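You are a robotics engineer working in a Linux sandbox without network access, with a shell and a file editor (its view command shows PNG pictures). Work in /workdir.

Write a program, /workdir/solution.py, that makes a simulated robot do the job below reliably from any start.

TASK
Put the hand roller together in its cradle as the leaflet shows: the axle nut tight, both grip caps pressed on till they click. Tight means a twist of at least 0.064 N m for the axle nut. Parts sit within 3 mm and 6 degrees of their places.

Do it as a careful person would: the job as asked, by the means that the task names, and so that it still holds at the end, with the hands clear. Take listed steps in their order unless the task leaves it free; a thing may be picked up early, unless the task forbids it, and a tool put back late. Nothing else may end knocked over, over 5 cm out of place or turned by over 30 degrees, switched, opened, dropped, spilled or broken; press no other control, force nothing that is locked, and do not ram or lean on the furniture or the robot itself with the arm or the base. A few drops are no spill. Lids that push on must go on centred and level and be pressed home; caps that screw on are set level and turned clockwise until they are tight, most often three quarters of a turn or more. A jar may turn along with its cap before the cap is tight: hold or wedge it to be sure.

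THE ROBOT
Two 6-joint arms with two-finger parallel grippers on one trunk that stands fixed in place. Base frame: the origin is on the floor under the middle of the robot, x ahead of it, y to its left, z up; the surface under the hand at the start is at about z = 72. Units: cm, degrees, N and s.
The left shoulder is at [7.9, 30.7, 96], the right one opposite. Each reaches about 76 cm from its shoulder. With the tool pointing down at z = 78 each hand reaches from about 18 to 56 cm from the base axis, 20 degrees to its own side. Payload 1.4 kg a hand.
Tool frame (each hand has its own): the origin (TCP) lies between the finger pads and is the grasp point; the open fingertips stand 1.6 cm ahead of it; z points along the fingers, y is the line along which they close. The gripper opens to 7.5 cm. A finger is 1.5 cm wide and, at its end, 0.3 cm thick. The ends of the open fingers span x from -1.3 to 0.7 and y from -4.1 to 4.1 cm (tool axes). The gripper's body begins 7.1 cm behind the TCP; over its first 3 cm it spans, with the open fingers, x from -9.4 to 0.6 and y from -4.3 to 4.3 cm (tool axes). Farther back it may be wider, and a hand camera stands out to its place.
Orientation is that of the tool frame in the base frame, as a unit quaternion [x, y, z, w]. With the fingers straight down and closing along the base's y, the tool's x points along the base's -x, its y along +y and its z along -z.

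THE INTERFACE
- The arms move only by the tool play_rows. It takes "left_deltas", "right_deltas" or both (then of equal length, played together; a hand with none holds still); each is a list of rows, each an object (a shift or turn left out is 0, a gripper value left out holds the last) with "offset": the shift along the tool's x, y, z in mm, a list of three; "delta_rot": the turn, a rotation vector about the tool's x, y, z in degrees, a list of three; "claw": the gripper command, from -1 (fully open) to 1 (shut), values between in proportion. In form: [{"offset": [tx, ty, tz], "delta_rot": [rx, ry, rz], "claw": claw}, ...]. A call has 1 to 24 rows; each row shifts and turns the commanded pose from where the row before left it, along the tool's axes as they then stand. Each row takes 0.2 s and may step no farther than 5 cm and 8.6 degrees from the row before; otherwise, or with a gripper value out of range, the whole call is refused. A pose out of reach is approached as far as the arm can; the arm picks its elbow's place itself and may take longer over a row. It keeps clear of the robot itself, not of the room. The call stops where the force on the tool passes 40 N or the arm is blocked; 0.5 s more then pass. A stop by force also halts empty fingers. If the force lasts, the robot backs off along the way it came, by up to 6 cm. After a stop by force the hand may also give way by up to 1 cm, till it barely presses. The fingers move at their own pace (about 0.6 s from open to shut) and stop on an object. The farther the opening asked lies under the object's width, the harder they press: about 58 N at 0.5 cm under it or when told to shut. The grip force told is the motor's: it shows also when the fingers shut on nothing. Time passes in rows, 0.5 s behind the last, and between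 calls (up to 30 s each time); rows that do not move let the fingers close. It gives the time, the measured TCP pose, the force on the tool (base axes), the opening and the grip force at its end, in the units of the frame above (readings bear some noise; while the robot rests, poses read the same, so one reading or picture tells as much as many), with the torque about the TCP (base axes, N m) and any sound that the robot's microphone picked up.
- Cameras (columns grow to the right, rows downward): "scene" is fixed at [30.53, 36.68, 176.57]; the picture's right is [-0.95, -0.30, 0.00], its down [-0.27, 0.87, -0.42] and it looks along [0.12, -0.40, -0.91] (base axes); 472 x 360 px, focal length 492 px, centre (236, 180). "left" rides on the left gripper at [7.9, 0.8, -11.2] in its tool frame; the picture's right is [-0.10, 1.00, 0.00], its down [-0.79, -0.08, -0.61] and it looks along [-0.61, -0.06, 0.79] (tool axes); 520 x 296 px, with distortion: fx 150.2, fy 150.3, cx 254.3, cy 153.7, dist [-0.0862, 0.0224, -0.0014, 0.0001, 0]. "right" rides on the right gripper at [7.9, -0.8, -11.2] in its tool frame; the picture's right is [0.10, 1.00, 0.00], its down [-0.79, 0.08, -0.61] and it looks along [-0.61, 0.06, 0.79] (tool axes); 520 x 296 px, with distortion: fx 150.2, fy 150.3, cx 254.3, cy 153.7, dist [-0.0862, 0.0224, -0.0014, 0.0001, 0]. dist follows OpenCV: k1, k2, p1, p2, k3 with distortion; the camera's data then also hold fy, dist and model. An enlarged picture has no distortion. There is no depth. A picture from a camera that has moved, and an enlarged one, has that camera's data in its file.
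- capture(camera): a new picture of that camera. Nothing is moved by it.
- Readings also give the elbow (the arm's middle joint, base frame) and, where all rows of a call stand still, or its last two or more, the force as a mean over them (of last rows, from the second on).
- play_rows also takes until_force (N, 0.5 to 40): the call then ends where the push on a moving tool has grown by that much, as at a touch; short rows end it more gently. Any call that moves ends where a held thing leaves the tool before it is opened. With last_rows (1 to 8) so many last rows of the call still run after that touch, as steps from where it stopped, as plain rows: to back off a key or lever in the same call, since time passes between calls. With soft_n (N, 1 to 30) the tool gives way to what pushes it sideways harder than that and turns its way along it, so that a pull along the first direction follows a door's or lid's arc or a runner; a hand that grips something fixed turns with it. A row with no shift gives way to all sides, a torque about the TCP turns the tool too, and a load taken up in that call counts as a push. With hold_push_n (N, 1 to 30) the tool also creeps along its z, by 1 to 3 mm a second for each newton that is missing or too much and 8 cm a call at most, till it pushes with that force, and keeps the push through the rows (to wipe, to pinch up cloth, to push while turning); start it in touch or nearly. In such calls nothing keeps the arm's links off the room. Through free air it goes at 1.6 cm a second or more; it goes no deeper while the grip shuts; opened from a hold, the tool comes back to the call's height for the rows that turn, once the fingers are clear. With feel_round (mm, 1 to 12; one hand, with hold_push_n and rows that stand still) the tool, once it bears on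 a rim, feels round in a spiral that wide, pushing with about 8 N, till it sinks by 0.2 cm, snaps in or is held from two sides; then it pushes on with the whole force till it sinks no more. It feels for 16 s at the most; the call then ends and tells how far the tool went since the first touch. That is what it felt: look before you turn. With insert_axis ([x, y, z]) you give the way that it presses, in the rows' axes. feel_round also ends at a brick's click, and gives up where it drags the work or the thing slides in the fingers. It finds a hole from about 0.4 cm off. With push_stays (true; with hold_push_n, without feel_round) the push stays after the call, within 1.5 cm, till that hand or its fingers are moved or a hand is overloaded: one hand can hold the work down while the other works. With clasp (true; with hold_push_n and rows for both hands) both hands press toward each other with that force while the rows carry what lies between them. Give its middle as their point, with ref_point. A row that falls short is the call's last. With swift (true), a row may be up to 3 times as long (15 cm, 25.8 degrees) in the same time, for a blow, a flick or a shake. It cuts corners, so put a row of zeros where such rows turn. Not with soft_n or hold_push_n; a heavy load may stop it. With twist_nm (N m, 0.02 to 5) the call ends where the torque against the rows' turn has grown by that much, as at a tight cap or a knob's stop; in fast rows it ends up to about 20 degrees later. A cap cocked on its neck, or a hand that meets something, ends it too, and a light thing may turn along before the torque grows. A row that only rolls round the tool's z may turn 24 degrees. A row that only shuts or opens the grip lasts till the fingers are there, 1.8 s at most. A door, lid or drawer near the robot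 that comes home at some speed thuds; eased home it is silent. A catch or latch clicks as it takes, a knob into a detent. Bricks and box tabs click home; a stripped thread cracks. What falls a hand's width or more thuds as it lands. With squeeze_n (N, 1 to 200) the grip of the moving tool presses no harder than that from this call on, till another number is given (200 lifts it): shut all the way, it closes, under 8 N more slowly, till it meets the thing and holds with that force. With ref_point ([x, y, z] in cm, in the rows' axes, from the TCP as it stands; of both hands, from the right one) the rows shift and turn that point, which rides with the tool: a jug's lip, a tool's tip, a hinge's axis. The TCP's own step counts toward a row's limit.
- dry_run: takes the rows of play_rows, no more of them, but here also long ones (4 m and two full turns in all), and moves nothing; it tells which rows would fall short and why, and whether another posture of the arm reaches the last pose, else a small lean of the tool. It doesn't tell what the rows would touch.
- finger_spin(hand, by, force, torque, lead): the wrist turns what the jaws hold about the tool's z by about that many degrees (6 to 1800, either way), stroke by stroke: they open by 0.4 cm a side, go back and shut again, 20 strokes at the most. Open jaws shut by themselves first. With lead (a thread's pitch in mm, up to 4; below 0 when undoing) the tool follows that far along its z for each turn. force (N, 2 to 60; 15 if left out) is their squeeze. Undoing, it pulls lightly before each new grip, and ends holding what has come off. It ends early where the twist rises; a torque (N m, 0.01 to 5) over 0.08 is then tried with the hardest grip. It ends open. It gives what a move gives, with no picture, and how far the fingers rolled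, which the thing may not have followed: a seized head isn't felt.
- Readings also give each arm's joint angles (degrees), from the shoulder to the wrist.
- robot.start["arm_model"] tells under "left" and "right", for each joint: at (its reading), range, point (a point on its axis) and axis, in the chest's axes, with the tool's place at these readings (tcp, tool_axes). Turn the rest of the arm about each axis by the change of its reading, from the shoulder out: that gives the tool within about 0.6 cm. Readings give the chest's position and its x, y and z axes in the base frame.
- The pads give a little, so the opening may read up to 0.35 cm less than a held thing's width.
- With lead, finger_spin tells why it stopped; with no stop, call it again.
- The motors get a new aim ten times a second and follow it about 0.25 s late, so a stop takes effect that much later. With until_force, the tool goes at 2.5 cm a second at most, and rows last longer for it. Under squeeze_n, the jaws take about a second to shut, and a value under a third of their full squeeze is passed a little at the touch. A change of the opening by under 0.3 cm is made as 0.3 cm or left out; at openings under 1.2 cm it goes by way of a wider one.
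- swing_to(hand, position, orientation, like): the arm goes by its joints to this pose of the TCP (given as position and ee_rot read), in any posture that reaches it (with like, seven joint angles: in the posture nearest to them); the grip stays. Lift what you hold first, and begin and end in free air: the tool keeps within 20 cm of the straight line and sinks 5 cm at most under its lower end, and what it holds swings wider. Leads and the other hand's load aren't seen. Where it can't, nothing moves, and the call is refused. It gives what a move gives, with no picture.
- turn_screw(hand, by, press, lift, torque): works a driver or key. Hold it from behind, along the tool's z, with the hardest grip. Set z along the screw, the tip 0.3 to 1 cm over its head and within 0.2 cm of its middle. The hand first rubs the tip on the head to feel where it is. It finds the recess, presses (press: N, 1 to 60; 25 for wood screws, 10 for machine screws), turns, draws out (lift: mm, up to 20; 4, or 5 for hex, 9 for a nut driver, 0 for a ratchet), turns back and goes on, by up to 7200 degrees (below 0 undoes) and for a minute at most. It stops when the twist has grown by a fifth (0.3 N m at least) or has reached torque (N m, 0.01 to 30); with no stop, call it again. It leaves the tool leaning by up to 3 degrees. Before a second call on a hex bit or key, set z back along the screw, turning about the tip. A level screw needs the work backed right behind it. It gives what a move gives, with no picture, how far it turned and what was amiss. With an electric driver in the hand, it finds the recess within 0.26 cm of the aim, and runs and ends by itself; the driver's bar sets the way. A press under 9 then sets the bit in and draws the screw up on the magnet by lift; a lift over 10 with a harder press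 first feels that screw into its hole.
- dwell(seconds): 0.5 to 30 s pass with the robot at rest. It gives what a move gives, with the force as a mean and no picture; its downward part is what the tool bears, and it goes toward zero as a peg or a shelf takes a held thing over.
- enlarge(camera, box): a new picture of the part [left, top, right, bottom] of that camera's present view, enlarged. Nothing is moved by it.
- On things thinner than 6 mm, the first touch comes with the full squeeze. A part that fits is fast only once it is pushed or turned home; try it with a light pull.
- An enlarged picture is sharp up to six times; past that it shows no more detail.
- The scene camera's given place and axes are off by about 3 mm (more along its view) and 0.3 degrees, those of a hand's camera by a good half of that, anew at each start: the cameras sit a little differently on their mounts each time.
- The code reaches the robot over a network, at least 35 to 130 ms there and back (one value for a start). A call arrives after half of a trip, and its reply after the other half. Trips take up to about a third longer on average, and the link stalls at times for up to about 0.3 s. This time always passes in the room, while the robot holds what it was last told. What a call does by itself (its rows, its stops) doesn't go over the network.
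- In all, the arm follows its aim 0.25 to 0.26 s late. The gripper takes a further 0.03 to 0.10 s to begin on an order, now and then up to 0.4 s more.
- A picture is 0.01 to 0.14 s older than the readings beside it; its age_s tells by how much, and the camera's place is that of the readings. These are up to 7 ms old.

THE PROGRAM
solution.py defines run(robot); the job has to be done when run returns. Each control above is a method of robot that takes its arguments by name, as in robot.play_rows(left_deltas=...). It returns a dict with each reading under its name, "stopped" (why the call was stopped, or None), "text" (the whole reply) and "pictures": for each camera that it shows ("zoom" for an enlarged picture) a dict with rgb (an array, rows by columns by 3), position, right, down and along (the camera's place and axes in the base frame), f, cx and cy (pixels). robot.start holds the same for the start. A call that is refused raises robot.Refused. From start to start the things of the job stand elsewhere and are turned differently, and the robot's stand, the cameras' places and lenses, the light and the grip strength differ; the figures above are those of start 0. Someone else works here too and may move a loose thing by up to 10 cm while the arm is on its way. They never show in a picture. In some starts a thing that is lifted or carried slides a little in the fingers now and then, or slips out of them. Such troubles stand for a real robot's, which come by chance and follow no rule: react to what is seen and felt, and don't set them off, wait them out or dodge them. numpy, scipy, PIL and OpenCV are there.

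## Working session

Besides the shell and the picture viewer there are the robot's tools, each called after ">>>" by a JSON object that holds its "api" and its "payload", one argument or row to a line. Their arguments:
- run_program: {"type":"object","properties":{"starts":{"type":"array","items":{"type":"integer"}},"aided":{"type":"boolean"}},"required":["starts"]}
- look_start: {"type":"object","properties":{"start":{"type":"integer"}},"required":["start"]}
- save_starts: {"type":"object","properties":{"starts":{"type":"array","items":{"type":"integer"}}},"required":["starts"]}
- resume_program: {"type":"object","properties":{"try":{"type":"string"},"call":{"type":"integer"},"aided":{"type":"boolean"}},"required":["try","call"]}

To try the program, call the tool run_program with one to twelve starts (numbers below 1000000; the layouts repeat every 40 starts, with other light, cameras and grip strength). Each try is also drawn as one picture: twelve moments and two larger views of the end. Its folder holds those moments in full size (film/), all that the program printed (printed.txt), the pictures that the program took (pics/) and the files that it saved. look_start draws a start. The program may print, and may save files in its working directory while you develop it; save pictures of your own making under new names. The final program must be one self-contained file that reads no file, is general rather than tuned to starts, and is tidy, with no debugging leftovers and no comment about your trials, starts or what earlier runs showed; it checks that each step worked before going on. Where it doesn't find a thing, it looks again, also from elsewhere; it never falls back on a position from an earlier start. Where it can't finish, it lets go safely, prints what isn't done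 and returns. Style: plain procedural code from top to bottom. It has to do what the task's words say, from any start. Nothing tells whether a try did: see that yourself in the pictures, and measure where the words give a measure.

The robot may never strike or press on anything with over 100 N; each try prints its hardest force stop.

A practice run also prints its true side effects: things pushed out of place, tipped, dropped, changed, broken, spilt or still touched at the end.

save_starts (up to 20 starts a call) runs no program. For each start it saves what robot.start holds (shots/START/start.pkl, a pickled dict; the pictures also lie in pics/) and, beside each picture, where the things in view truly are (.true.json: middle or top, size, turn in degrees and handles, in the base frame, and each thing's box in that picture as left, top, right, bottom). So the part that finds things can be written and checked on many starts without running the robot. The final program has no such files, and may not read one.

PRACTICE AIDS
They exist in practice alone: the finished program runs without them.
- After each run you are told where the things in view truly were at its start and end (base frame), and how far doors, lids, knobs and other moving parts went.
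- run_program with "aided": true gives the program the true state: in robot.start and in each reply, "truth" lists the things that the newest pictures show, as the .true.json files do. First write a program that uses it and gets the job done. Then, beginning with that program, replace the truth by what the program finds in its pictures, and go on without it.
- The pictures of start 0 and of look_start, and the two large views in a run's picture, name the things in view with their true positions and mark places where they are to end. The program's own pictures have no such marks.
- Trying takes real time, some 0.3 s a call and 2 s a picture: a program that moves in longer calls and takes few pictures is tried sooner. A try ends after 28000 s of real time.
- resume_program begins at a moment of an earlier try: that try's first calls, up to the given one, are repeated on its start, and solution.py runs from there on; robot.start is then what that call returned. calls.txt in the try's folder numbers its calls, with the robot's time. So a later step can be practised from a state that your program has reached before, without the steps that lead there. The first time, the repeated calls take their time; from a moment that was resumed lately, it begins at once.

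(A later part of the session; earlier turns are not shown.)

```bash
cd /workdir; cat src/h_hands.py src/i_nut.py
```

```text
# ---------------------------------------------------------------- picking up and putting on

SQUEEZE = dict(bush=30, core=20, sleeve=2, nut=15, cap=12, grip=40, arm=55)


def moved_with(name, T, plan):
    """Takes a part's new pose, and moves the planned grasp along."""
    plan["start"] = T @ inverse(things[name]["T"]) @ plan["start"]
    things[name]["T"] = T


def way_out(T):
    """The direction in which open fingers leave a part: straight up, unless one of them is under it."""
    return -T[:3, 2] if abs(T[2, 1]) > 0.4 else UP


def pick_up(name, plan):
    hand, kind, way = plan["hand"], things[name]["kind"], way_out(plan["start"] @ plan["grasp"])
    world["grasp"] = plan["key"]
    travel(hand, shifted(plan["start"] @ plan["grasp"], 3 * way))
    open_to(hand, plan["width"] + FINGER_ROOM)
    look(hand, 1.6, middle_of(name))
    view = close_up(hand, corners_of(name))
    T, share, _ = refit(name, [view], (0.2, 0.2, 0.02), (0.5, 0.5, 2), 0.3)
    dbg('hover', name, share, twist_between(things[name]["T"], T) * 10)
    dbg_keep(view, 'hover', name, T)
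    if share < 0.5:
        raise Trouble("the %s is not where it was" % name)
    moved_with(name, T, plan)
    goal = plan["start"] @ plan["grasp"]
    for height, sideways in ((1.6, 0.15), (0.5, 0.1), (0, 0.1)):
        glide(hand, shifted(goal, height * way))
        settle(hand, shifted(goal, height * way), np.array([[0, 0, 1.2]]), sideways, 0.08 + 0.2 * height)
    dbg('at grasp', twist_between(goal, tool(hand)) * 10, arms[hand]["force"])
    shut(hand, SQUEEZE[kind])
    dbg('shut', arms[hand]["width"], world["reply"][hand + "_grip_force"], arms[hand]["force"])
    look(hand, 1.6, middle_of(name))
    things[name]["T"], arms[hand]["held"] = plan["start"], name
    view = close_up(hand, corners_of(name))
    T, share, _ = refit(name, [view], (0.15, 0.15, 0.04), (0.5, 0.5, 2), 0.25)
    dbg('in fingers', share, twist_between(things[name]["T"], T) * 10, (inverse(tool(hand)) @ T)[:3, 3])
    dbg_keep(view, 'shut', name, T)
    arms[hand].update(hold=inverse(tool(hand)) @ T, held_width=arms[hand]["width"])
    lift_clear(hand)
    check_hold(hand)


def lift_clear(hand):
    """Raises the held part off the mat, or off the axle or the pins."""
    arm = arms[hand]
    kind, T = things[arm["held"]]["kind"], tool(hand) @ arm["hold"]
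    frame = obstacles(*[name for name in things if name != "frame"])
    rise(hand, max([3] + [z + 1.5 for z in range(11) if part_gap(kind, shifted(T, z * UP), frame) < 0]))


def check_hold(hand):
    """Looks whether the part is still in the fingers, and follows it if it has slid."""
    arm = arms[hand]
    name = arm["held"]
    if arm["width"] < arm["held_width"] - 0.6:
        raise Trouble("the %s has slipped out of the fingers" % name)
    now, was = tool(hand), tool(hand) @ arm["hold"]
    things[name]["T"] = was
    view, fits = close_up(hand, corners_of(name)), []
    for slide, swing in [(0, 0), (0.2, 0), (0.4, 0), (0.1, 6), (0.1, -6), (0.3, 12), (0.3, -12)]:
        things[name]["T"] = twisted(was, np.r_[-slide * UP, np.radians(swing) * now[:3, 1]], carry(now, [0, 0, 1]))
        fits.append(refit(name, [view], (0.1, 0.03, 0.1), (0.5, 3, 0.5), 0.25, now[:3, :3]))
        if fits[-1][1] > 0.72:
            break
    T, share, _ = max(fits, key=lambda fit: fit[1] + 0.12 * (fit is fits[0]))
    change = twist_between(was, T, carry(was, SHAPES[things[name]["kind"]]["middle"]))
    dbg('hold', len(fits), share, change[:3] @ now[:3, :3] * 10, np.degrees(change[3:] @ now[:3, :3]), arm["width"])
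    dbg_keep(view, 'hold', name, T)
    if share < 0.4:
        raise Trouble("the %s has shifted too far in the fingers" % name)
    if np.linalg.norm(change[:3]) > 0.03 or np.linalg.norm(change[3:]) > 0.015:
        arm["hold"] = inverse(now) @ T
    things[name]["T"] = now @ arm["hold"]


def lower(hand, goal, points, to, step):
    """Sinks along the vertical through a pose to a height over it, unless it catches; gives the offsets on the way."""
    lag, track = -0.5, [(carry(tool(hand), points) - carry(goal, points)).mean(0)]
    while len(track) < 60 and track[-1][2] > to + 0.06:
        height = track[-1][2]
        down = np.clip(height - to, 0.15, step if lag < 0.25 else 0.2)
        nudge(hand, shifted(goal, height * UP), points, 0.35, down)
        track.append((carry(tool(hand), points) - carry(goal, points)).mean(0))
        sunk = height - track[-1][2]
        lag = max(0.0 if sunk > 0.08 else -0.5, min(lag + down - sunk, 0.3 if sunk > 0.08 else 9))
        dbg('   low %.2f lag %.2f' % (height - sunk, lag), (carry(tool(hand), points) - carry(goal, points))[:, :2].ravel() * 10, arms[hand]["force"], arms[hand]["width"])
        if lag > 0.7 or arms[hand]["force"][2] > 6:
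            break
    return np.array(track)


def line_up(hand, goal, points, within):
    """Brings points of the tool over their places, checking by the grid; tells whether they came near."""
    for _ in range(3):
        settle(hand, goal, points, within, 0.15)
        look(hand, 1.6)
        if misses(hand, goal, points)[0] < within + 0.02:
            break
    dbg('lined up', misses(hand, goal, points))
    return misses(hand, goal, points)[0] < within + 0.15


def next_try(caught, window, sight):
    """The offset at which a part most likely goes on, after those at which it has caught; sight is least sure in depth."""
    offsets = np.mgrid[-20:21, -20:21].transpose(1, 2, 0) * 0.02
    belief = (1 + (np.sum(offsets ** 2, -1) - 0.6 * (offsets @ sight) ** 2) / 0.12 ** 2) ** -2.5
    for offset in caught:
        belief *= 1 - 0.75 * np.exp(-(np.linalg.norm(offsets - offset, axis=-1) / window) ** 4)
    return offsets.reshape(-1, 2)[cv2.GaussianBlur(belief, (0, 0), np.hypot(window / 2, 0.02) / 0.02).argmax()]


def feed(hand, seat, holes, gate):
    """Takes the held part through a gate: lines up over it, and backs off to try beside it where it catches."""
    arm, places, caught, drifts, astray = arms[hand], carry(seat, holes), [], [np.zeros(2)], 0
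    entry, passed, window = gate
    while len(caught) < 14 and astray < 3:
        swing = (0, 0, 0.012, -0.012)[len(caught) % 4] * (len(holes) > 1)
        aim = next_try(caught, window, unit((places.mean(0) - (tool(hand) @ arm["mount"])[:3, 3])[:2])) - np.mean(drifts, 0)
        goal = twisted(seat, np.r_[aim, 0, 0, 0, swing], places.mean(0)) @ inverse(arm["hold"])
        points = carry(arm["hold"], holes)
        track = lower(hand, goal, points, entry + 0.5, 0.6)
        if track[-1, 2] < entry + 0.56:
            astray += not line_up(hand, shifted(goal, (entry + 0.3) * UP), points, max(window / 2, 0.05))
            track = lower(hand, goal, points, passed, 0.2)
        check_hold(hand)
        if (carry(tool(hand) @ arm["hold"], holes) - places)[:, 2].max() < passed + 0.2:
            return
        drifts.append(track[np.argmax(track[:, 2] < max(entry + 0.03, track[-1, 2] + 0.1)), :2].clip(-0.15, 0.15))
        caught.append(aim + drifts[-1])
        dbg('caught at', caught[-1], aim, track[-1], (carry(tool(hand) @ arm["hold"], holes) - places).ravel())
        glide(hand, shifted(tool(hand), 1.1 * UP))
    raise Trouble("the %s does not go on" % arm["held"])


def slide_home(hand, seat, ledge):
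    """Opens the fingers a little, and rattles the part between them for as long as it hangs on the axle's ledge."""
    arm = arms[hand]
    name = arm["held"]
    things[name]["T"] = tool(hand) @ arm["hold"]
    open_to(hand, arm["held_width"] + 0.55)
    here = arm["read"]
    ways = np.array([here[:3, 1], unit(np.cross(here[:3, 1], UP))])
    for count in range(14):
        if (things[name]["T"] - seat)[2, 3] < ledge - 0.4:
            return True
        view = close_up(hand, corners_of(name))
        T, share, _ = refit(name, [view], 0.15, 3, 0.3)
        dbg('hangs?', share, show(T), (T - seat)[2, 3])
        dbg_keep(view, 'hangs', name, T)
        if share < 0.55:
            return True
        things[name]["T"] = T
        angles = np.radians(45) * np.arange(1, 21) * (-1) ** count
        play(hand, [shifted(here, [0.55 * np.sin(a), 0.35 * (count % 3 > 0) * np.cos(a)] @ ways) for a in angles] + [here] * 2)
    return False


def put_on(hand, seat, holes, gates, stop):
    arm = arms[hand]
    travel(hand, shifted(seat @ inverse(arm["hold"]), (gates[0][0] + 1.6) * UP))
    look(hand, 1.6)
    check_hold(hand)
    for gate in gates:
        feed(hand, seat, holes, gate)
    rolled = abs(seat[2, 2]) < np.cos(np.radians(4))
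    lower(hand, seat @ inverse(arm["hold"]), carry(arm["hold"], holes), gates[-1][1] - 0.4 if rolled else stop, 0.5)


def let_go(hand, lift):
    arm = arms[hand]
    open_to(hand, arm["held_width"] + 1.1)
    arm["held"] = None
    if way_out(tool(hand)) is not UP:
        glide(hand, shifted(tool(hand), 2.5 * way_out(tool(hand))))
    rise(hand, lift)


# ---------------------------------------------------------------- putting down

def come_to_rest(kind, T):
    """The pose into which a part settles when it is let go on the mat."""
    options = [(angle_between(stance[2, :3], turned[2, :3]), turned, stance) for stance in STANCES[kind] for turned in T @ GRASPS[kind]["turns"]]
    angle, T, stance = min(options, key=lambda option: option[0])
    R = rot(unit(np.cross(T[:3, :3] @ stance[2, :3], UP)) * np.radians(angle)) @ T[:3, :3]
    return shifted(resting(kind, R), carry(T, SHAPES[kind]["middle"]) * [1, 1, 0])


def put_down(hand, end):
    arm = arms[hand]
    thing = things[arm["held"]]
    travel(hand, shifted(end @ inverse(arm["hold"]), 2.5 * UP))
    look(hand, 1.6)
    lower(hand, end @ inverse(arm["hold"]), carry(arm["hold"], [SHAPES[thing["kind"]]["middle"]]), -0.1, 0.5)
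    thing["T"] = come_to_rest(thing["kind"], tool(hand) @ arm["hold"])
    let_go(hand, 3)


def set_aside(hand):
    """Puts the held part down on a free spot, standing as it now hangs."""
    arm = arms[hand]
    name, kind = arm["held"], things[arm["held"]]["kind"]
    stance = min(STANCES[kind], key=lambda T: tilt_between(kind, tool(hand) @ arm["hold"], T))
    poses = depots(name, [stance], [0]).reshape(-1, 4, 4) @ inverse(arm["hold"])
    lowest = (poses[:, 2, :3] @ hand_points(arm["held_width"] + 1.1).T).min(1) + poses[:, 2, 3]
    poses[:, 2, 3] += np.maximum(0.2 - lowest, 0)
    worths = worth_of(np.minimum(room_at(hand, poses), room_at(hand, pose(3 * UP) @ poses))) + 3 * np.minimum(lowest, 0)
    T, worth = best_usable(hand, poses, worths, arm["held_width"] + 1.1, 3.0, obstacles(name))
    if worth == -np.inf:
        raise Trouble("there is no room to put the %s down" % name)
    put_down(hand, T @ arm["hold"])


def free_hands():
    """After a mishap, leaves both hands empty and up in the air; a part that was lost is forgotten."""
    take_in(world["robot"].dwell(seconds=1))
    for hand, arm in arms.items():
        if arm["held"] and arm["width"] > arm["held_width"] - 0.6:
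            lift_clear(hand)
            set_aside(hand)
        elif not arm["parked"]:
            open_to(hand, arm["width"] + 1.2)
            things.pop(arm["held"], None)
            arm["held"] = None
            if tool(hand)[2, 3] < AXLE_TOP + 3:
                rise(hand, AXLE_TOP + 3 - tool(hand)[2, 3])


# ---------------------------------------------------------------- pressing

def press_pose(name, place, width):
    """A hand, its pose and the point of its fingertips for pressing on a place."""
    points = obstacles(name)
    for pitch in np.arange(0, 61, 7.5):
        tip, options = np.array([0.5 if pitch else -0.05, 0, 1.6]), []
        poses = np.array([pose(place + 0.3 * UP - facing(a, pitch) @ tip, facing(a, pitch)) for a in range(-180, 180, 10)])
        for hand in HANDS:
            room = np.minimum(room_at(hand, poses), room_at(hand, pose(3 * UP) @ poses))
            worths = worth_of(room - 0.7) - arms[hand]["parked"]
            options.append((hand, *best_usable(hand, poses, worths, width, 2.5, points)))
        hand, T, worth = max(options, key=lambda option: option[2])
        if worth > -np.inf:
            return hand, shifted(T, -0.3 * UP), tip
    raise Trouble("the %s cannot be pressed" % name)


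def bear_down(hand, tip, most, clicks):
    """Pushes straight down, harder and harder, until something has clicked or a force is reached."""
    rest = aim = arms[hand]["read"]
    out, trim = unit((rest[:3, 3] - arm_base(hand)) * [1, 1, 0]), np.zeros(3)
    for force in np.arange(4, most + 0.1, 4):
        last, aim = aim, straining(hand, rest, tip, trim - force * UP)
        reply = play(hand, line(last, aim, 0.4, 2) + [aim] * 2, start=last)
        felt, skid = arms[hand]["force"], np.linalg.norm((carry(arms[hand]["read"], tip) - carry(rest, tip))[:2])
        dbg('   push', force, felt, twist_between(rest, arms[hand]["read"], carry(rest, tip)) * [10, 10, 10, 57, 57, 57])
        if reply["stopped"]:
            return
        if world["clicks"] > clicks or felt[2] > most or skid > 0.9:
            break
        trim += 0.5 * (felt @ out) * out
    play(hand, line(aim, rest, 0.6, 3), start=aim)


def press(name, place, width, most):
    hand, goal, tip = press_pose(name, place, width)
    clicks = world["clicks"]
    dbg('PRESS', name, hand, goal[:3, 2], most)
    travel(hand, shifted(goal, 2.5 * UP))
    look(hand, 1.6, place)
    open_to(hand, width)
    lower(hand, goal, tip[None], 0.7, 0.6)
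    line_up(hand, shifted(goal, 0.5 * UP), tip[None], 0.08)
    lower(hand, goal, tip[None], -1.0, 0.2)
    bear_down(hand, tip, most, clicks)
    rise(hand, 2.5)
# ---------------------------------------------------------------- turning the nut

NUT_OPENING, NUT_LEAD = 3.2, 0.1
NUT_SQUEEZE, NUT_TWIST = 25, 0.075


def nut_grasp(azimuth, pitch):
    """The tool's pose, from the middle of the nut's seat, with its fingertips just clear of the side arm."""
    R = facing(azimuth, pitch)
    pad, lowest = [-0.3 - pitch / 300, 0, 1.1 - pitch / 150], [0.55, 0, 1.6]
    return pose(0.12 * UP - R @ pad * [1, 1, 0] - R @ lowest * UP, R)


def nut_strokes(place):
    """The hand, the pitch and the run of azimuths, clockwise, that give the longest stroke."""
    azimuths, points, options = np.arange(170, -171, -5), obstacles("nut", "frame", "arm", "upper bush", "sleeve", "core"), []
    for hand in HANDS:
        for pitch in np.arange(0, 61, 7.5):
            poses = np.array([shifted(nut_grasp(a, pitch), place) for a in azimuths])
            good = np.minimum(room_at(hand, poses), room_at(hand, pose(2 * UP) @ poses)) > 1
            good[good] = [hand_gap(T, NUT_OPENING, points) > 0.4 for T in poses[good]]
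            for run in np.split(np.arange(len(good)), np.nonzero(np.diff(good))[0] + 1):
                if good[run[0]] and len(run) > 4:
                    spare = max(len(run) - 29, 0) // 2
                    run = run[spare:spare + 29]
                    options.append((np.log(len(run)) - pitch / 45 + spare / 100, hand, pitch, azimuths[run].tolist()))
    if not options:
        raise Trouble("the nut cannot be reached")
    return max(options)[1:]


def turn_once(hand, poses, nut):
    """Grips the nut and turns it along these poses; gives the angle, and whether it resisted with a tight nut's twist."""
    arm, points = arms[hand], carry(inverse(poses[0]), [nut])
    glide(hand, poses[0])
    look(hand, 1.6)
    settle(hand, poses[0], points, 0.15, 0.1)
    shut(hand, NUT_SQUEEZE)
    gripped = arm["width"] > 1.7
    dbg('   nut grip', misses(hand, poses[0], points), arm["width"], world["reply"][hand + "_torque"])
    reply = play(hand, [read_of(hand, shifted(T, -0.15 * UP)) for T in poses[:len(poses) if gripped else 1]], twist_nm=NUT_TWIST)
    reached = min(range(len(poses)), key=lambda k: angle_between(poses[k][:3, 1], tool(hand)[:3, 1]))
    resisted = gripped and "torque" in (reply["stopped"] or "")
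    dbg('   nut turn', 5 * reached, reply["stopped"], arm["width"], world["reply"][hand + "_torque"], arm["force"], carry(tool(hand), points)[0] - nut)
    open_to(hand, NUT_OPENING)
    play(hand, line(arm["read"], read_of(hand, shifted(poses[reached], 0.5 * UP)), 0.8, 4)
         + [read_of(hand, shifted(T, 0.5 * UP)) for T in poses[reached::-1]])
    return 5 * reached, resisted


def run_nut_down(height):
    """Turns the nut down from that height over its seat, at last in short strokes; tells whether it resisted twice."""
    place = carry(things["frame"]["T"], STEPS["nut"]["seat"][:3, 3])
    hand, pitch, azimuths = nut_strokes(place)
    dbg('NUT', hand, pitch, azimuths[0], azimuths[-1], height)
    poses = [shifted(nut_grasp(azimuth, pitch), place) for azimuth in azimuths]
    travel(hand, shifted(poses[0], 2.5 * UP))
    open_to(hand, NUT_OPENING)
    look(hand, 1.6)
    glide(hand, shifted(poses[0], 0.8 * UP))
    to_go, resisted = height / NUT_LEAD, [False]
    while to_go > -1.2 and sum(resisted[-3:]) < 2:
        steps = len(poses) if to_go > 0.5 and not resisted[-1] else 9
        angle, firm = turn_once(hand, poses[:steps], place + 0.5 * UP)
        to_go -= max(angle, 30) / 360
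        resisted.append(firm and to_go < 1.5)
    rise(hand, 2.5)
    return sum(resisted[-3:]) == 2
```

```bash
cd /workdir; cat src/k_job.py; cat src/d_shapes.py
```

```text
# ---------------------------------------------------------------- the leaflet's steps
# Seats are in the frame's own axes.  A gate is a height over the seat at which a
# hole meets something, a height at which it has passed that, and its play there.
# A press is a point of the seated part with the fingers' opening for it.

def step(kind, seat, holes, gates, presses, stop=0.1, ledge=99.0):
    return dict(kind=kind, seat=seat, holes=carry(inverse(seat), holes), gates=gates, stop=stop, ledge=ledge,
                presses=[(carry(inverse(seat), point), width) for point, width in presses])


def cap_step(x):
    return step("cap", pose([x, 0, 5.9]), [(x, 0, 5.9)], [(0.9, 0.55, 0.12)], [((x, 0, 7.1), 0)])


STEPS = {
    "lower bush": step("bush", pose([0, 0, 0.3]), [(0, 0, 0.3)], [(9.9, 9.45, 0.09)], [((0, 0, 1), 2.0)], 2.4, 8.5),
    "core": step("core", pose([0, 0, 1]), [(0, 0, 1)], [(9.2, 8.7, 0.45), (0.8, 0.35, 0.12)], [((0, 0, 8), 1.9)]),
    "sleeve": step("sleeve", pose([0, 0, 1]), [(0, 0, 1)], [(9.2, 8.7, 0.8), (7, 6.5, 0.1)], [((0, 0, 8), 3.0)]),
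    "upper bush": step("bush", pose([0, 0, 8.7], turn("x", 180)), [(0, 0, 7.2)], [(3, 2.55, 0.09)], [((0, 0, 8.7), 1.4)], ledge=1.6),
    "grip": step("grip", pose([11.2, 0, 3.4]), [(x, 0, 3.4) for x in PIN_AT], [(3.4, 2.9, 0.12)], [((11.2, 0, 5.6), 0)], ledge=2.6),
    "arm": step("arm", pose([0, 0, 5.6]), [(0, 0, 8.7)] + [(x, 0, 5.6) for x in PIN_AT], [(1.5, 0.75, 0.12)],
                [((0, 0, 9), 1.2), ((11.2, 0, 5.9), 0)]),
    "nut": step("nut", pose([0, 0, 9]), [(0, 0, 9)], [(1.2, 0.8, 0.1)], [], 0.55),
    "near cap": cap_step(PIN_AT[0]),
    "far cap": cap_step(PIN_AT[1])}


def seat_of(name):
    seat = things["frame"]["T"] @ STEPS[name]["seat"]
    if name == "sleeve":
        ends = carry(things["core"]["T"], [(0, 0, 0), (0, 0, 7)])
        return shifted(seat, (ends[ends[:, 2].argmax()] - carry(seat, 7 * UP)) * [1, 1, 0])
    return seat


def inspect_frame():
    """Measures the frame anew, and gives the close pictures taken."""
    tips = [carry(things["frame"]["T"], drum(1.0, z - 1.5, z + 0.5, x)) for x, z in [(0, AXLE_TOP)] + [(x, PIN_TOP) for x in PIN_AT]]
    views = [view for view in two_views(corners_of("frame"), *tips, distance=22) if "fixed" not in view]
    for reach in (0.2,) if world["fitted"] else (0.4, 0.2):
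        things["frame"]["T"], share, _ = refit("frame", views, (0.1, 0.1, 0.03), (0.2, 0.5, 0.5), reach)
    dbg('frame', share, show(things["frame"]["T"]))
    dbg_keep(views[0], 'two', 'frame', things["frame"]["T"])
    return views


def height_over_seat(name):
    """How far a part stands above its seat, by the fit that explains the pictures best; None if it is not there."""
    step, fits = STEPS[name], []
    things[name] = dict(kind=step["kind"], T=things["frame"]["T"] @ step["seat"])
    views = inspect_frame()
    seat = things["frame"]["T"] @ step["seat"]
    for height in [*np.arange(0, 1.7, 0.2), step["ledge"]]:
        things[name]["T"] = shifted(seat, height * UP)
        fits.append(refit(name, views, 0.12, 2, 0.25))
    things[name]["T"], share, _ = max(fits, key=lambda fit: fit[1])
    miss = carry(things[name]["T"], step["holes"]) - carry(seat, step["holes"])
    dbg('seated', name, np.array([f[1] for f in fits]), miss.ravel())
    dbg_keep(views[1 + (name == 'near cap') + 2 * (name == 'far cap')], 'seat', name, things[name]["T"])
    dbg_keep(views[5 + (name == 'near cap') + 2 * (name == 'far cap')], 'seat', name, things[name]["T"])
    if share < 0.5 or np.abs(miss[:, :2]).max() > 0.35:
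        del things[name]
        return None
    return miss[:, 2].max()


def lies_on_frame(name):
    """Whether a part that was not seen elsewhere is on the frame, ready to be pressed or turned home."""
    if name in things and np.linalg.norm((things[name]["T"] - seat_of(name))[:2, 3]) > 3:
        return False
    height = height_over_seat(name)
    return height is not None and height < STEPS[name]["ledge"] - 0.3


def fetch(name):
    """Takes a loose part, regrasping it on the mat if need be; gives the hand and the seat as turned for that grasp."""
    step = STEPS[name]
    for _ in range(5):
        locate(name)
        plan, last = plan_way(name, shifted(seat_of(name), step["stop"] * UP), step["gates"][0][0] + 1.6 - step["stop"])
        dbg('PLAN', name, last, plan["hand"], plan["worth"], (plan["start"] @ plan["grasp"])[:3, 2], (plan["end"] @ plan["grasp"])[:3, 2], plan["end"][:3, 3])
        pick_up(name, plan)
        if last:
            return plan["hand"], shifted(plan["end"], -step["stop"] * UP)
        put_down(plan["hand"], plan["end"])
    raise Trouble("the %s cannot be gripped as it has to be" % name)


def place_part(name):
    step = STEPS[name]
    hand, seat = fetch(name)
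    world["clicks"] = 0
    put_on(hand, seat, carry(inverse(seat) @ seat_of(name), step["holes"]), step["gates"], step["stop"])
    slide_home(hand, seat, step["ledge"])
    let_go(hand, max(2.5, 11.5 - tool(hand)[2, 3]))


def press_home(name):
    """Presses a part ever harder until it is seen on its seat, a cap until it has clicked as well."""
    step = STEPS[name]
    is_cap = step["kind"] == "cap"
    for count, most in enumerate((24, 28, 32, None) if is_cap else (10, 18, 28, None)):
        height = height_over_seat(name)
        if height is None or count and height > step["ledge"] - 0.3:
            break
        if (world["clicks"] and height < 0.35) if is_cap else height < 0.15:
            return
        for point, width in step["presses"] if most else []:
            press(name, carry(things[name]["T"], point), width, most)
    raise Trouble("the %s is not down on its seat" % name)


def tighten_nut():
    """Turns the nut until it has resisted with a tight nut's twist and is seen on its seat."""
    resisted = False
    for tries_left in (3, 2, 1, 0):
        height = height_over_seat("nut")
        if height is not None and resisted and height < 0.2:
            return
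        if height is None or not tries_left:
            raise Trouble("the nut is not tight")
        resisted = run_nut_down(max(height, 0))


def fit_part(name):
    """Carries out one step, going on from where things then are after each mishap."""
    for attempt in range(7):
        dbg_checkpoint(name)
        try:
            if attempt:
                free_hands()
            afresh = attempt == 0 or attempt % 3 == 0 and name in things and name != "nut"
            if afresh or not lies_on_frame(name):
                place_part(name)
            if name == "nut":
                tighten_nut()
            else:
                press_home(name)
            world["fitted"].append(name)
            return
        except (Trouble, world["robot"].Refused) as trouble:
            print("Trying again:", trouble)
            world["failures"].append(world.pop("grasp", None))
    raise Trouble("the %s could not be fitted" % name)


def drop_off():
    """Lets go of what is still held, as low as it can be brought."""
    for hand in HANDS:
        if arms[hand]["held"]:
            lowest = carry(tool(hand), body_points(hand))[:, 2].min()
            lower(hand, shifted(tool(hand), -lowest * UP), np.zeros((1, 3)), 0, 0.6)
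            let_go(hand, 6)


def withdraw():
    for action, *hand in ((free_hands,), (drop_off,), (park, "left"), (park, "right")):
        try:
            action(*hand)
        except (Trouble, world["robot"].Refused) as trouble:
            print("While taking the hands away:", trouble)


def run(robot):
    wake(robot)
    try:
        find_mat()
        search(overview(0), list(STEPS))
        inspect_frame()
        for name in STEPS:
            fit_part(name)
    except (Trouble, robot.Refused) as trouble:
        print("Giving up:", trouble)
    withdraw()
    left = [name for name in STEPS if name not in world["fitted"]]
    print("Not done: " + ", ".join(left) if left else "The roller is together, its nut tight and both caps clicked on.")
# ---------------------------------------------------------------- shapes
# A shape has convex solids (their planes), edges (points and tangents), round
# posts (x, y, radius, bottom, top) and a skin of points for keeping clear of it.

def planes_of(points):
    return np.unique(np.round(ConvexHull(np.array(points, float)).equations, 5), axis=0)


def ring(radius, z, x=0.0, y=0.0, first=0, last=360, n=24):
    angles = np.radians(np.linspace(first, last, n + 1))
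    return np.c_[x + radius * np.cos(angles), y + radius * np.sin(angles), np.full(n + 1, z)]


def brick(x, y, z):
    return np.array([(a, b, c) for a in x for b in y for c in z], float)


def drum(radius, bottom, top, x=0.0, y=0.0):
    return np.r_[ring(radius, bottom, x, y), ring(radius, top, x, y)]


def along_lines(lines, spacing):
    points, tangents = [], []
    for corners in lines:
        corners = np.array(corners, float)
        run = np.r_[0, np.cumsum(np.linalg.norm(np.diff(corners, axis=0), axis=1))]
        n = int(np.ceil(run[-1] / spacing)) + 4
        at = [np.stack([np.interp((np.arange(n) + 0.5) * run[-1] / n + d, run, c) for c in corners.T], 1) for d in (-0.03, 0, 0.03)]
        points.append(at[1])
        tangents.append(unit(at[2] - at[0]))
    return np.concatenate(points), np.concatenate(tangents)


def skin_of(corners, spacing=0.45):
    hull, points = ConvexHull(corners), []
    for a, b, c in corners[hull.simplices]:
        n = int(np.ceil(2 * max(np.linalg.norm(b - a), np.linalg.norm(c - a), np.linalg.norm(c - b)) / spacing))
        i, j = np.triu_indices(n + 1)
        points.append(a + np.outer(i / n, b - a) + np.outer(1 - j / n, c - a))
    points = np.concatenate(points)
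    return points[np.unique(np.round(points / spacing), axis=0, return_index=True)[1]]


def make_shape(solids, lines, posts=(), spacing=0.16):
    solids = [np.array(s, float) for s in solids] + [drum(r, z0, z1, x, y) for x, y, r, z0, z1 in posts]
    corners = np.concatenate(solids)
    return dict(solids=[planes_of(s) for s in solids], edges=along_lines(lines, spacing), posts=posts, corners=corners, pieces=solids,
                skin=np.concatenate([skin_of(s) for s in solids]), middle=(corners.min(0) + corners.max(0)) / 2, round=False)


def turned_shape(sections, rims, solids=(), spacing=0.16):
    return dict(make_shape(solids, [ring(r, z, n=72) for r, z in rims], [(0, 0, *s) for s in sections], spacing), round=True)


def grip_shape():
    def outline(z):
        arcs = [ring(0.7, z, x, y, a, a + 90, 6) for x, y, a in ((4.5, 0.6, 0), (-4.5, 0.6, 90), (-4.5, -0.6, 180), (4.5, -0.6, 270))]
        return np.concatenate(arcs + [arcs[0][:1]])
    holes = [ring(0.3, z, x) for x in (-3.4, 3.4) for z in (0, 2.2)]
    return make_shape([np.r_[outline(0), outline(2.2)]], [outline(0), outline(2.2)] + holes, spacing=0.25)


def strip_shape(head, handle, holes=(), posts=(), tips=()):
    """A cranked steel strip along x with its head at x = 0; head and handle are the heights of its underside."""
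    lines, solids = [ring(r, z, x) for x, r, z in tips], []
    for dz in (0, PLATE):
        side = np.array([(0.63, 0.9, head + dz), (2.9, 0.9, head + dz), (5.0, 0.9, handle + dz), (15.6, 0.9, handle + dz)])
        lines += [side, side * [1, -1, 1], ring(1.1, head + dz, 0, 0, 55, 305), ring(0.9, handle + dz, 15.6, 0, -90, 90)]
        lines += [[p, p * [1, -1, 1]] for p in side[1:3]]
        lines += [ring(r, (handle if x else head) + dz, x) for x, r in holes]
    solids += [drum(1.1, head, head + PLATE), brick((0, 2.9), (-0.9, 0.9), (head, head + PLATE)),
               np.r_[brick([2.9], (-0.9, 0.9), (head, head + PLATE)), brick([5.0], (-0.9, 0.9), (handle, handle + PLATE))],
               np.r_[brick([5.0], (-0.9, 0.9), (handle, handle + PLATE)), drum(0.9, handle, handle + PLATE, 15.6)]]
    return make_shape(solids, lines, posts, spacing=0.25)


def fixtures_shape():
    """The cradle and the three rests that stand on the mat."""
    blocks = [((3.85, 7.15), (-10.25, -0.4), (0, 3.45)), ((4.0, 7.0), (-11.3, -10.55), (0, 3.7)),
              ((3.55, 7.45), (4.7, 7.95), (0, 0.27)), ((-10.3, -7.7), (5.3, 6.1), (0, 4.0)),
              ((-10.3, -7.7), (0.0, 0.8), (0, 0.8)), ((-10.3, -7.7), (-8.4, -7.6), (0, 0.8))]
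    return make_shape([brick(*b) for b in blocks], [brick(x, y, z[1:])[[0, 1, 3, 2, 0]] for x, y, z in blocks])


PLATE, CRANK, PIN_AT = 0.3, 3.1, (7.8, 14.6)
AXLE_TOP, PIN_TOP = 10.2, 6.8
SHAPES = dict(
    bush=turned_shape([(1.5, 0, 0.7), (0.8, 0.7, 1.35)], [(1.5, 0), (1.5, 0.7), (0.8, 0.7), (0.7, 1.5), (0.345, 0), (0.345, 1.5)],
                      [drum(0.7, 1.35, 1.5)]),
    core=turned_shape([(1.25, 0, 7)], [(r, z) for r in (1.25, 0.85) for z in (0, 7)]),
    sleeve=turned_shape([(1.88, 0, 7)], [(r, z) for r in (1.87, 1.38) for z in (0, 7)], spacing=0.2),
    nut=turned_shape([(1.1, 0, 1)], [(r, z) for r in (1.08, 0.31) for z in (0, 1)], spacing=0.12),
    cap=turned_shape([(0.7, 0, 1.0)], [(0.7, 0), (0.7, 1.0), (0.25, 0)], [drum(0.4, 1.0, 1.2)], spacing=0.1),
    grip=grip_shape(),
    arm=strip_shape(CRANK, 0, holes=[(0, 0.35)] + [(x, 0.3) for x in PIN_AT]),
    frame=strip_shape(0, CRANK, tips=[(0, 0.2, AXLE_TOP)] + [(x, 0.13, PIN_TOP) for x in PIN_AT],
                      posts=[(0, 0, 0.3, *z) for z in ((PLATE, 8.8), (8.8, AXLE_TOP - 0.15))]
                      + [(x, 0, 0.25, *z) for x in PIN_AT for z in ((3.4, 5.9), (5.9, PIN_TOP - 0.3))]),
    fixtures=fixtures_shape())


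def resting(kind, R):
    """The pose, turned so, of a part that rests on the mat with its middle over the origin."""
    shape = SHAPES[kind]
    return pose(-R @ shape["middle"] * [1, 1, 0] - (shape["corners"] @ R[2]).min() * UP, R)


def stances(kind, *turns):
    return [resting(kind, turn(axis, degrees)) for axis, degrees in turns]


STANCES = dict(
    bush=stances("bush", ("x", 0), ("x", 180), ("x", 135)), core=stances("core", ("x", 0), ("x", 90)),
    sleeve=stances("sleeve", ("x", 0), ("x", 90)), nut=stances("nut", ("x", 0), ("x", 90)),
    cap=stances("cap", ("x", 0), ("x", 180), ("x", 90)), grip=stances("grip", ("x", 0), ("x", 90)),
    arm=stances("arm", ("x", 0), ("x", 90), ("x", -90)) + [resting("arm", turn("y", 10.2) @ turn("x", 180))])

FINGER = [np.r_[brick((-0.65, 0.55), (0, 0.17), [1.6]), brick([0.55], (0, 0.72), [-1.2]), brick([-3.85], (0, 0.5), [-1.2])],
          np.r_[brick([0.55], (0, 0.72), [-1.2]), brick([-3.85], (0, 0.5), [-1.2]), brick([-9.4], (0, 1.2), [-4.4]),
                brick((-9.4, 0.55), (0, 2.35), (-5.3, -7.1))]]
PALM = [brick((-9.4, 0.6), (-5, 5), (-10, -6.3)), brick((-7.6, -1.2), (-3.2, 3.2), (-21, -10)),
        brick((-1.2, 7), (-1.4, 1.4), (-13.5, -11.3)), brick((6, 10.5), (-2.8, 2.8), (-14.5, -9.6))]
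FINGER_PLANES, PALM_PLANES = [planes_of(s) for s in FINGER], [planes_of(s) for s in PALM]
PALM_POINTS = np.concatenate(PALM + [skin_of(s, 3.5) for s in PALM])


def hand_points(width):
    finger = np.concatenate(FINGER) + [0, width / 2, 0]
    return np.concatenate([finger, finger * [1, -1, 1], PALM_POINTS])


def hand_solids(width):
    finger = [p - np.outer(p[:, 1], [0, 0, 0, width / 2]) for p in FINGER_PLANES]
    return finger + [p * [1, -1, 1, 1] for p in finger] + PALM_PLANES


def distance_to(solids, points):
    """Roughly how far points lie outside the solids."""
    return np.min([(points @ p[:, :3].T + p[:, 3]).max(-1) for p in solids], 0)


def hidden_by(solids, T, points, eye, grow):
    """Which points the solids, standing at T and grown a little, hide from the eye."""
    points, eye = carry(inverse(T), points), carry(inverse(T), eye)
    hidden = np.zeros(len(points), bool)
    for planes in solids:
        a = points @ planes[:, :3].T + planes[:, 3] - grow
        slope = planes[:, :3] @ eye + planes[:, 3] - grow - a
        t = -a / np.where(np.abs(slope) < 1e-9, 1e-9, slope)
        hidden |= np.maximum(np.where(slope < 0, t, -9).max(1), 0) < np.minimum(np.where(slope >= 0, t, 9).min(1), 1)
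    return hidden


def unhidden(view, points, others):
    eye = view["T"][:3, 3]
    seen = in_picture(view, points) & ~hidden_by(hand_solids(view["width"])[:5], view["tool"], points, eye, 0.07)
    for kind, T in others:
        if seen.any():
            seen[seen] = ~hidden_by(SHAPES[kind]["solids"], T, points[seen], eye, 0.03)
    return seen


def own_edges(shape, eye):
    """The edges and outlines of a shape that face an eye given in its own frame."""
    points, tangents = [shape["edges"][0]], [shape["edges"][1]]
    for x, y, radius, bottom, top in shape["posts"]:
        towards = eye[:2] - [x, y]
        half = np.arccos(min(radius / max(np.linalg.norm(towards), 1e-6), 1))
        z = np.linspace(bottom + 0.08, top - 0.08, int(min((top - bottom) / 0.12, 24)) + 2)
        for angle in np.arctan2(towards[1], towards[0]) + np.array([-half, half]):
            points.append(np.c_[0 * z + x + radius * np.cos(angle), 0 * z + y + radius * np.sin(angle), z])
            tangents.append(np.tile(UP, (len(z), 1)))
    points, tangents = np.concatenate(points), np.concatenate(tangents)
    facing_eye = ~hidden_by(shape["solids"], np.eye(4), points, eye, -0.02)
    return points[facing_eye], tangents[facing_eye]


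# ---------------------------------------------------------------- fitting shapes to pictures

def light_of(view):
    """The picture in units of light, in which a blurred edge stays in its place."""
    if "light" not in view:
        view["light"] = cv2.GaussianBlur((view["rgb"].astype(np.float32) / 255) ** 2.2, (0, 0), 0.7)
    return view["light"]


def shown_edges(view, shape, T, others):
    """Edge points in the shape's frame that the view shows, with their normals in the picture."""
    points, tangents = own_edges(shape, carry(inverse(T), view["T"][:3, 3]))
    seen = unhidden(view, carry(T, points), others) if "width" in view else in_picture(view, carry(T, points))
    points, tangents = points[seen], tangents[seen]
    along = np.einsum("nij,nj->ni", pixel_motion(view, carry(T, points)), tangents @ T[:3, :3].T)
    return points, unit(along[:, ::-1] * [-1, 1])


def edge_profiles(view, pixels, normals, reach):
    """The step in light and the contrast across each point, every half pixel."""
    offsets = np.arange(-np.ceil(reach) - 1.5, np.ceil(reach) + 1.6, 0.5)
    across = pixels[:, None] + offsets[:, None] * normals[:, None]
    sideways = normals[:, None, ::-1] * [-1, 1]
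    light = sum(sample(light_of(view), across + s * sideways) for s in (-1.5, 0, 1.5)) / 3
    return offsets[2:-2], *[np.linalg.norm(c[:, 4:] - c[:, :-4], axis=2) for c in (light, np.log(light ** 0.45 + 0.1))]


def edge_marks(view, shape, T, others, reach):
    points, normals = shown_edges(view, shape, T, others)
    if len(points) < 5:
        return None
    pixels = project(view, carry(T, points))
    offsets, step, contrast = edge_profiles(view, pixels, normals, reach)
    a, b, c, contrast = step[:, :-2], step[:, 1:-1], step[:, 2:], contrast[:, 1:-1]
    liking = np.where((b >= a) & (b > c), np.sqrt(np.minimum(contrast, 0.6)) * np.exp(-(offsets[1:-1] / reach) ** 2), 0)
    n, k = np.arange(len(points)), liking.argmax(1)
    a, b, c = a[n, k], b[n, k], c[n, k]
    shift = offsets[1:-1][k] + 0.25 * (a - c) / np.minimum(a - 2 * b + c, -1e-9)
    weight = np.clip((contrast[n, k] - 0.06) / 0.2, 0, 1) * (liking[n, k] > 0)
    return points, normals, pixels + normals * np.clip(shift, -50, 50)[:, None], weight


def fit_shape(views, shape, T, spread, others=(), reach=0.2, expected=None):
    """Pose that lays a shape's edges on the pictures, the share of edges found, and the covariance.

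    spread is the covariance of a twist about the shape's middle, round the expected pose."""
    expected = T if expected is None else expected
    prior, share, H = np.linalg.inv(spread), 0.0, np.zeros((6, 6))
    for stage in (1.0, 0.55, 0.3, 0.0):
        sets = []
        for view in views:
            pixels_per_cm = view["f"] / max(depth_of(view, carry(T, shape["middle"])), 5)
            window = max(stage * reach * pixels_per_cm, 1.8)
            marks = edge_marks(view, shape, T, others, window)
            sets += [] if marks is None else [(view, window, *marks)]
        if not sets:
            break
        for k in range(3):
            pivot, H, b, hits = carry(T, shape["middle"]), np.zeros((6, 6)), np.zeros(6), []
            for view, window, points, normals, found, weight in sets:
                placed = carry(T, points)
                miss = np.sum((found - project(view, placed)) * normals, 1)
                g = np.einsum("ni,nij->nj", normals, pixel_motion(view, placed))
                A = np.c_[g, np.cross(placed - pivot, g)]
                w = weight / (1 + (miss / max(window / (1.5 + k), 1.0)) ** 2) ** 2 / 0.5 ** 2 * min(1, 30 / len(points))
                H, b = H + A.T @ (A * w[:, None]), b + A.T @ (w * miss)
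                hits.append((weight > 0.15) & (np.abs(miss) < 1.2))
            T = twisted(T, np.linalg.solve(H + prior, b - prior @ twist_between(expected, T, pivot)), pivot)
            share = np.concatenate(hits).mean()
    return T, share, np.linalg.inv(H + prior)


def spread_of(shift, degrees, axes=np.eye(3)):
    """Covariance of a twist with these deviations along and about the given axes."""
    R = np.kron(np.eye(2), axes)
    return R @ np.diag(np.r_[np.ones(3) * shift, np.ones(3) * np.radians(degrees)] ** 2) @ R.T


def calibrate_mount(hand):
    """Finds where the camera truly sits on the hand from the outline of the half-open fingers."""
    view = snap(hand, 3.2, carry(tool(hand), [0, 0, 0.5]))
    y = view.pop("width") / 2 + 0.04
    lines = [[(-2.55, y, -0.24), (-0.6, y, 1.46), (0.45, y, 1.46)], [(0.6, y, 1.46), (0.6, y + 0.17, 1.46)],
             [(0.6, y + 0.17, 1.41), (0.6, y + 0.66, -1.04)]]
    tips = dict(solids=[], posts=(), middle=np.zeros(3),
                edges=along_lines([np.array(line) * [1, side, 1] for line in lines for side in (1, -1)], 0.12))
    T, share, _ = fit_shape([view], tips, view["tool"], spread_of(0.15, 0.001), reach=0.3)
    if share > 0.6:
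        arms[hand]["mount"] = inverse(T) @ view["T"]
    return share > 0.6
```

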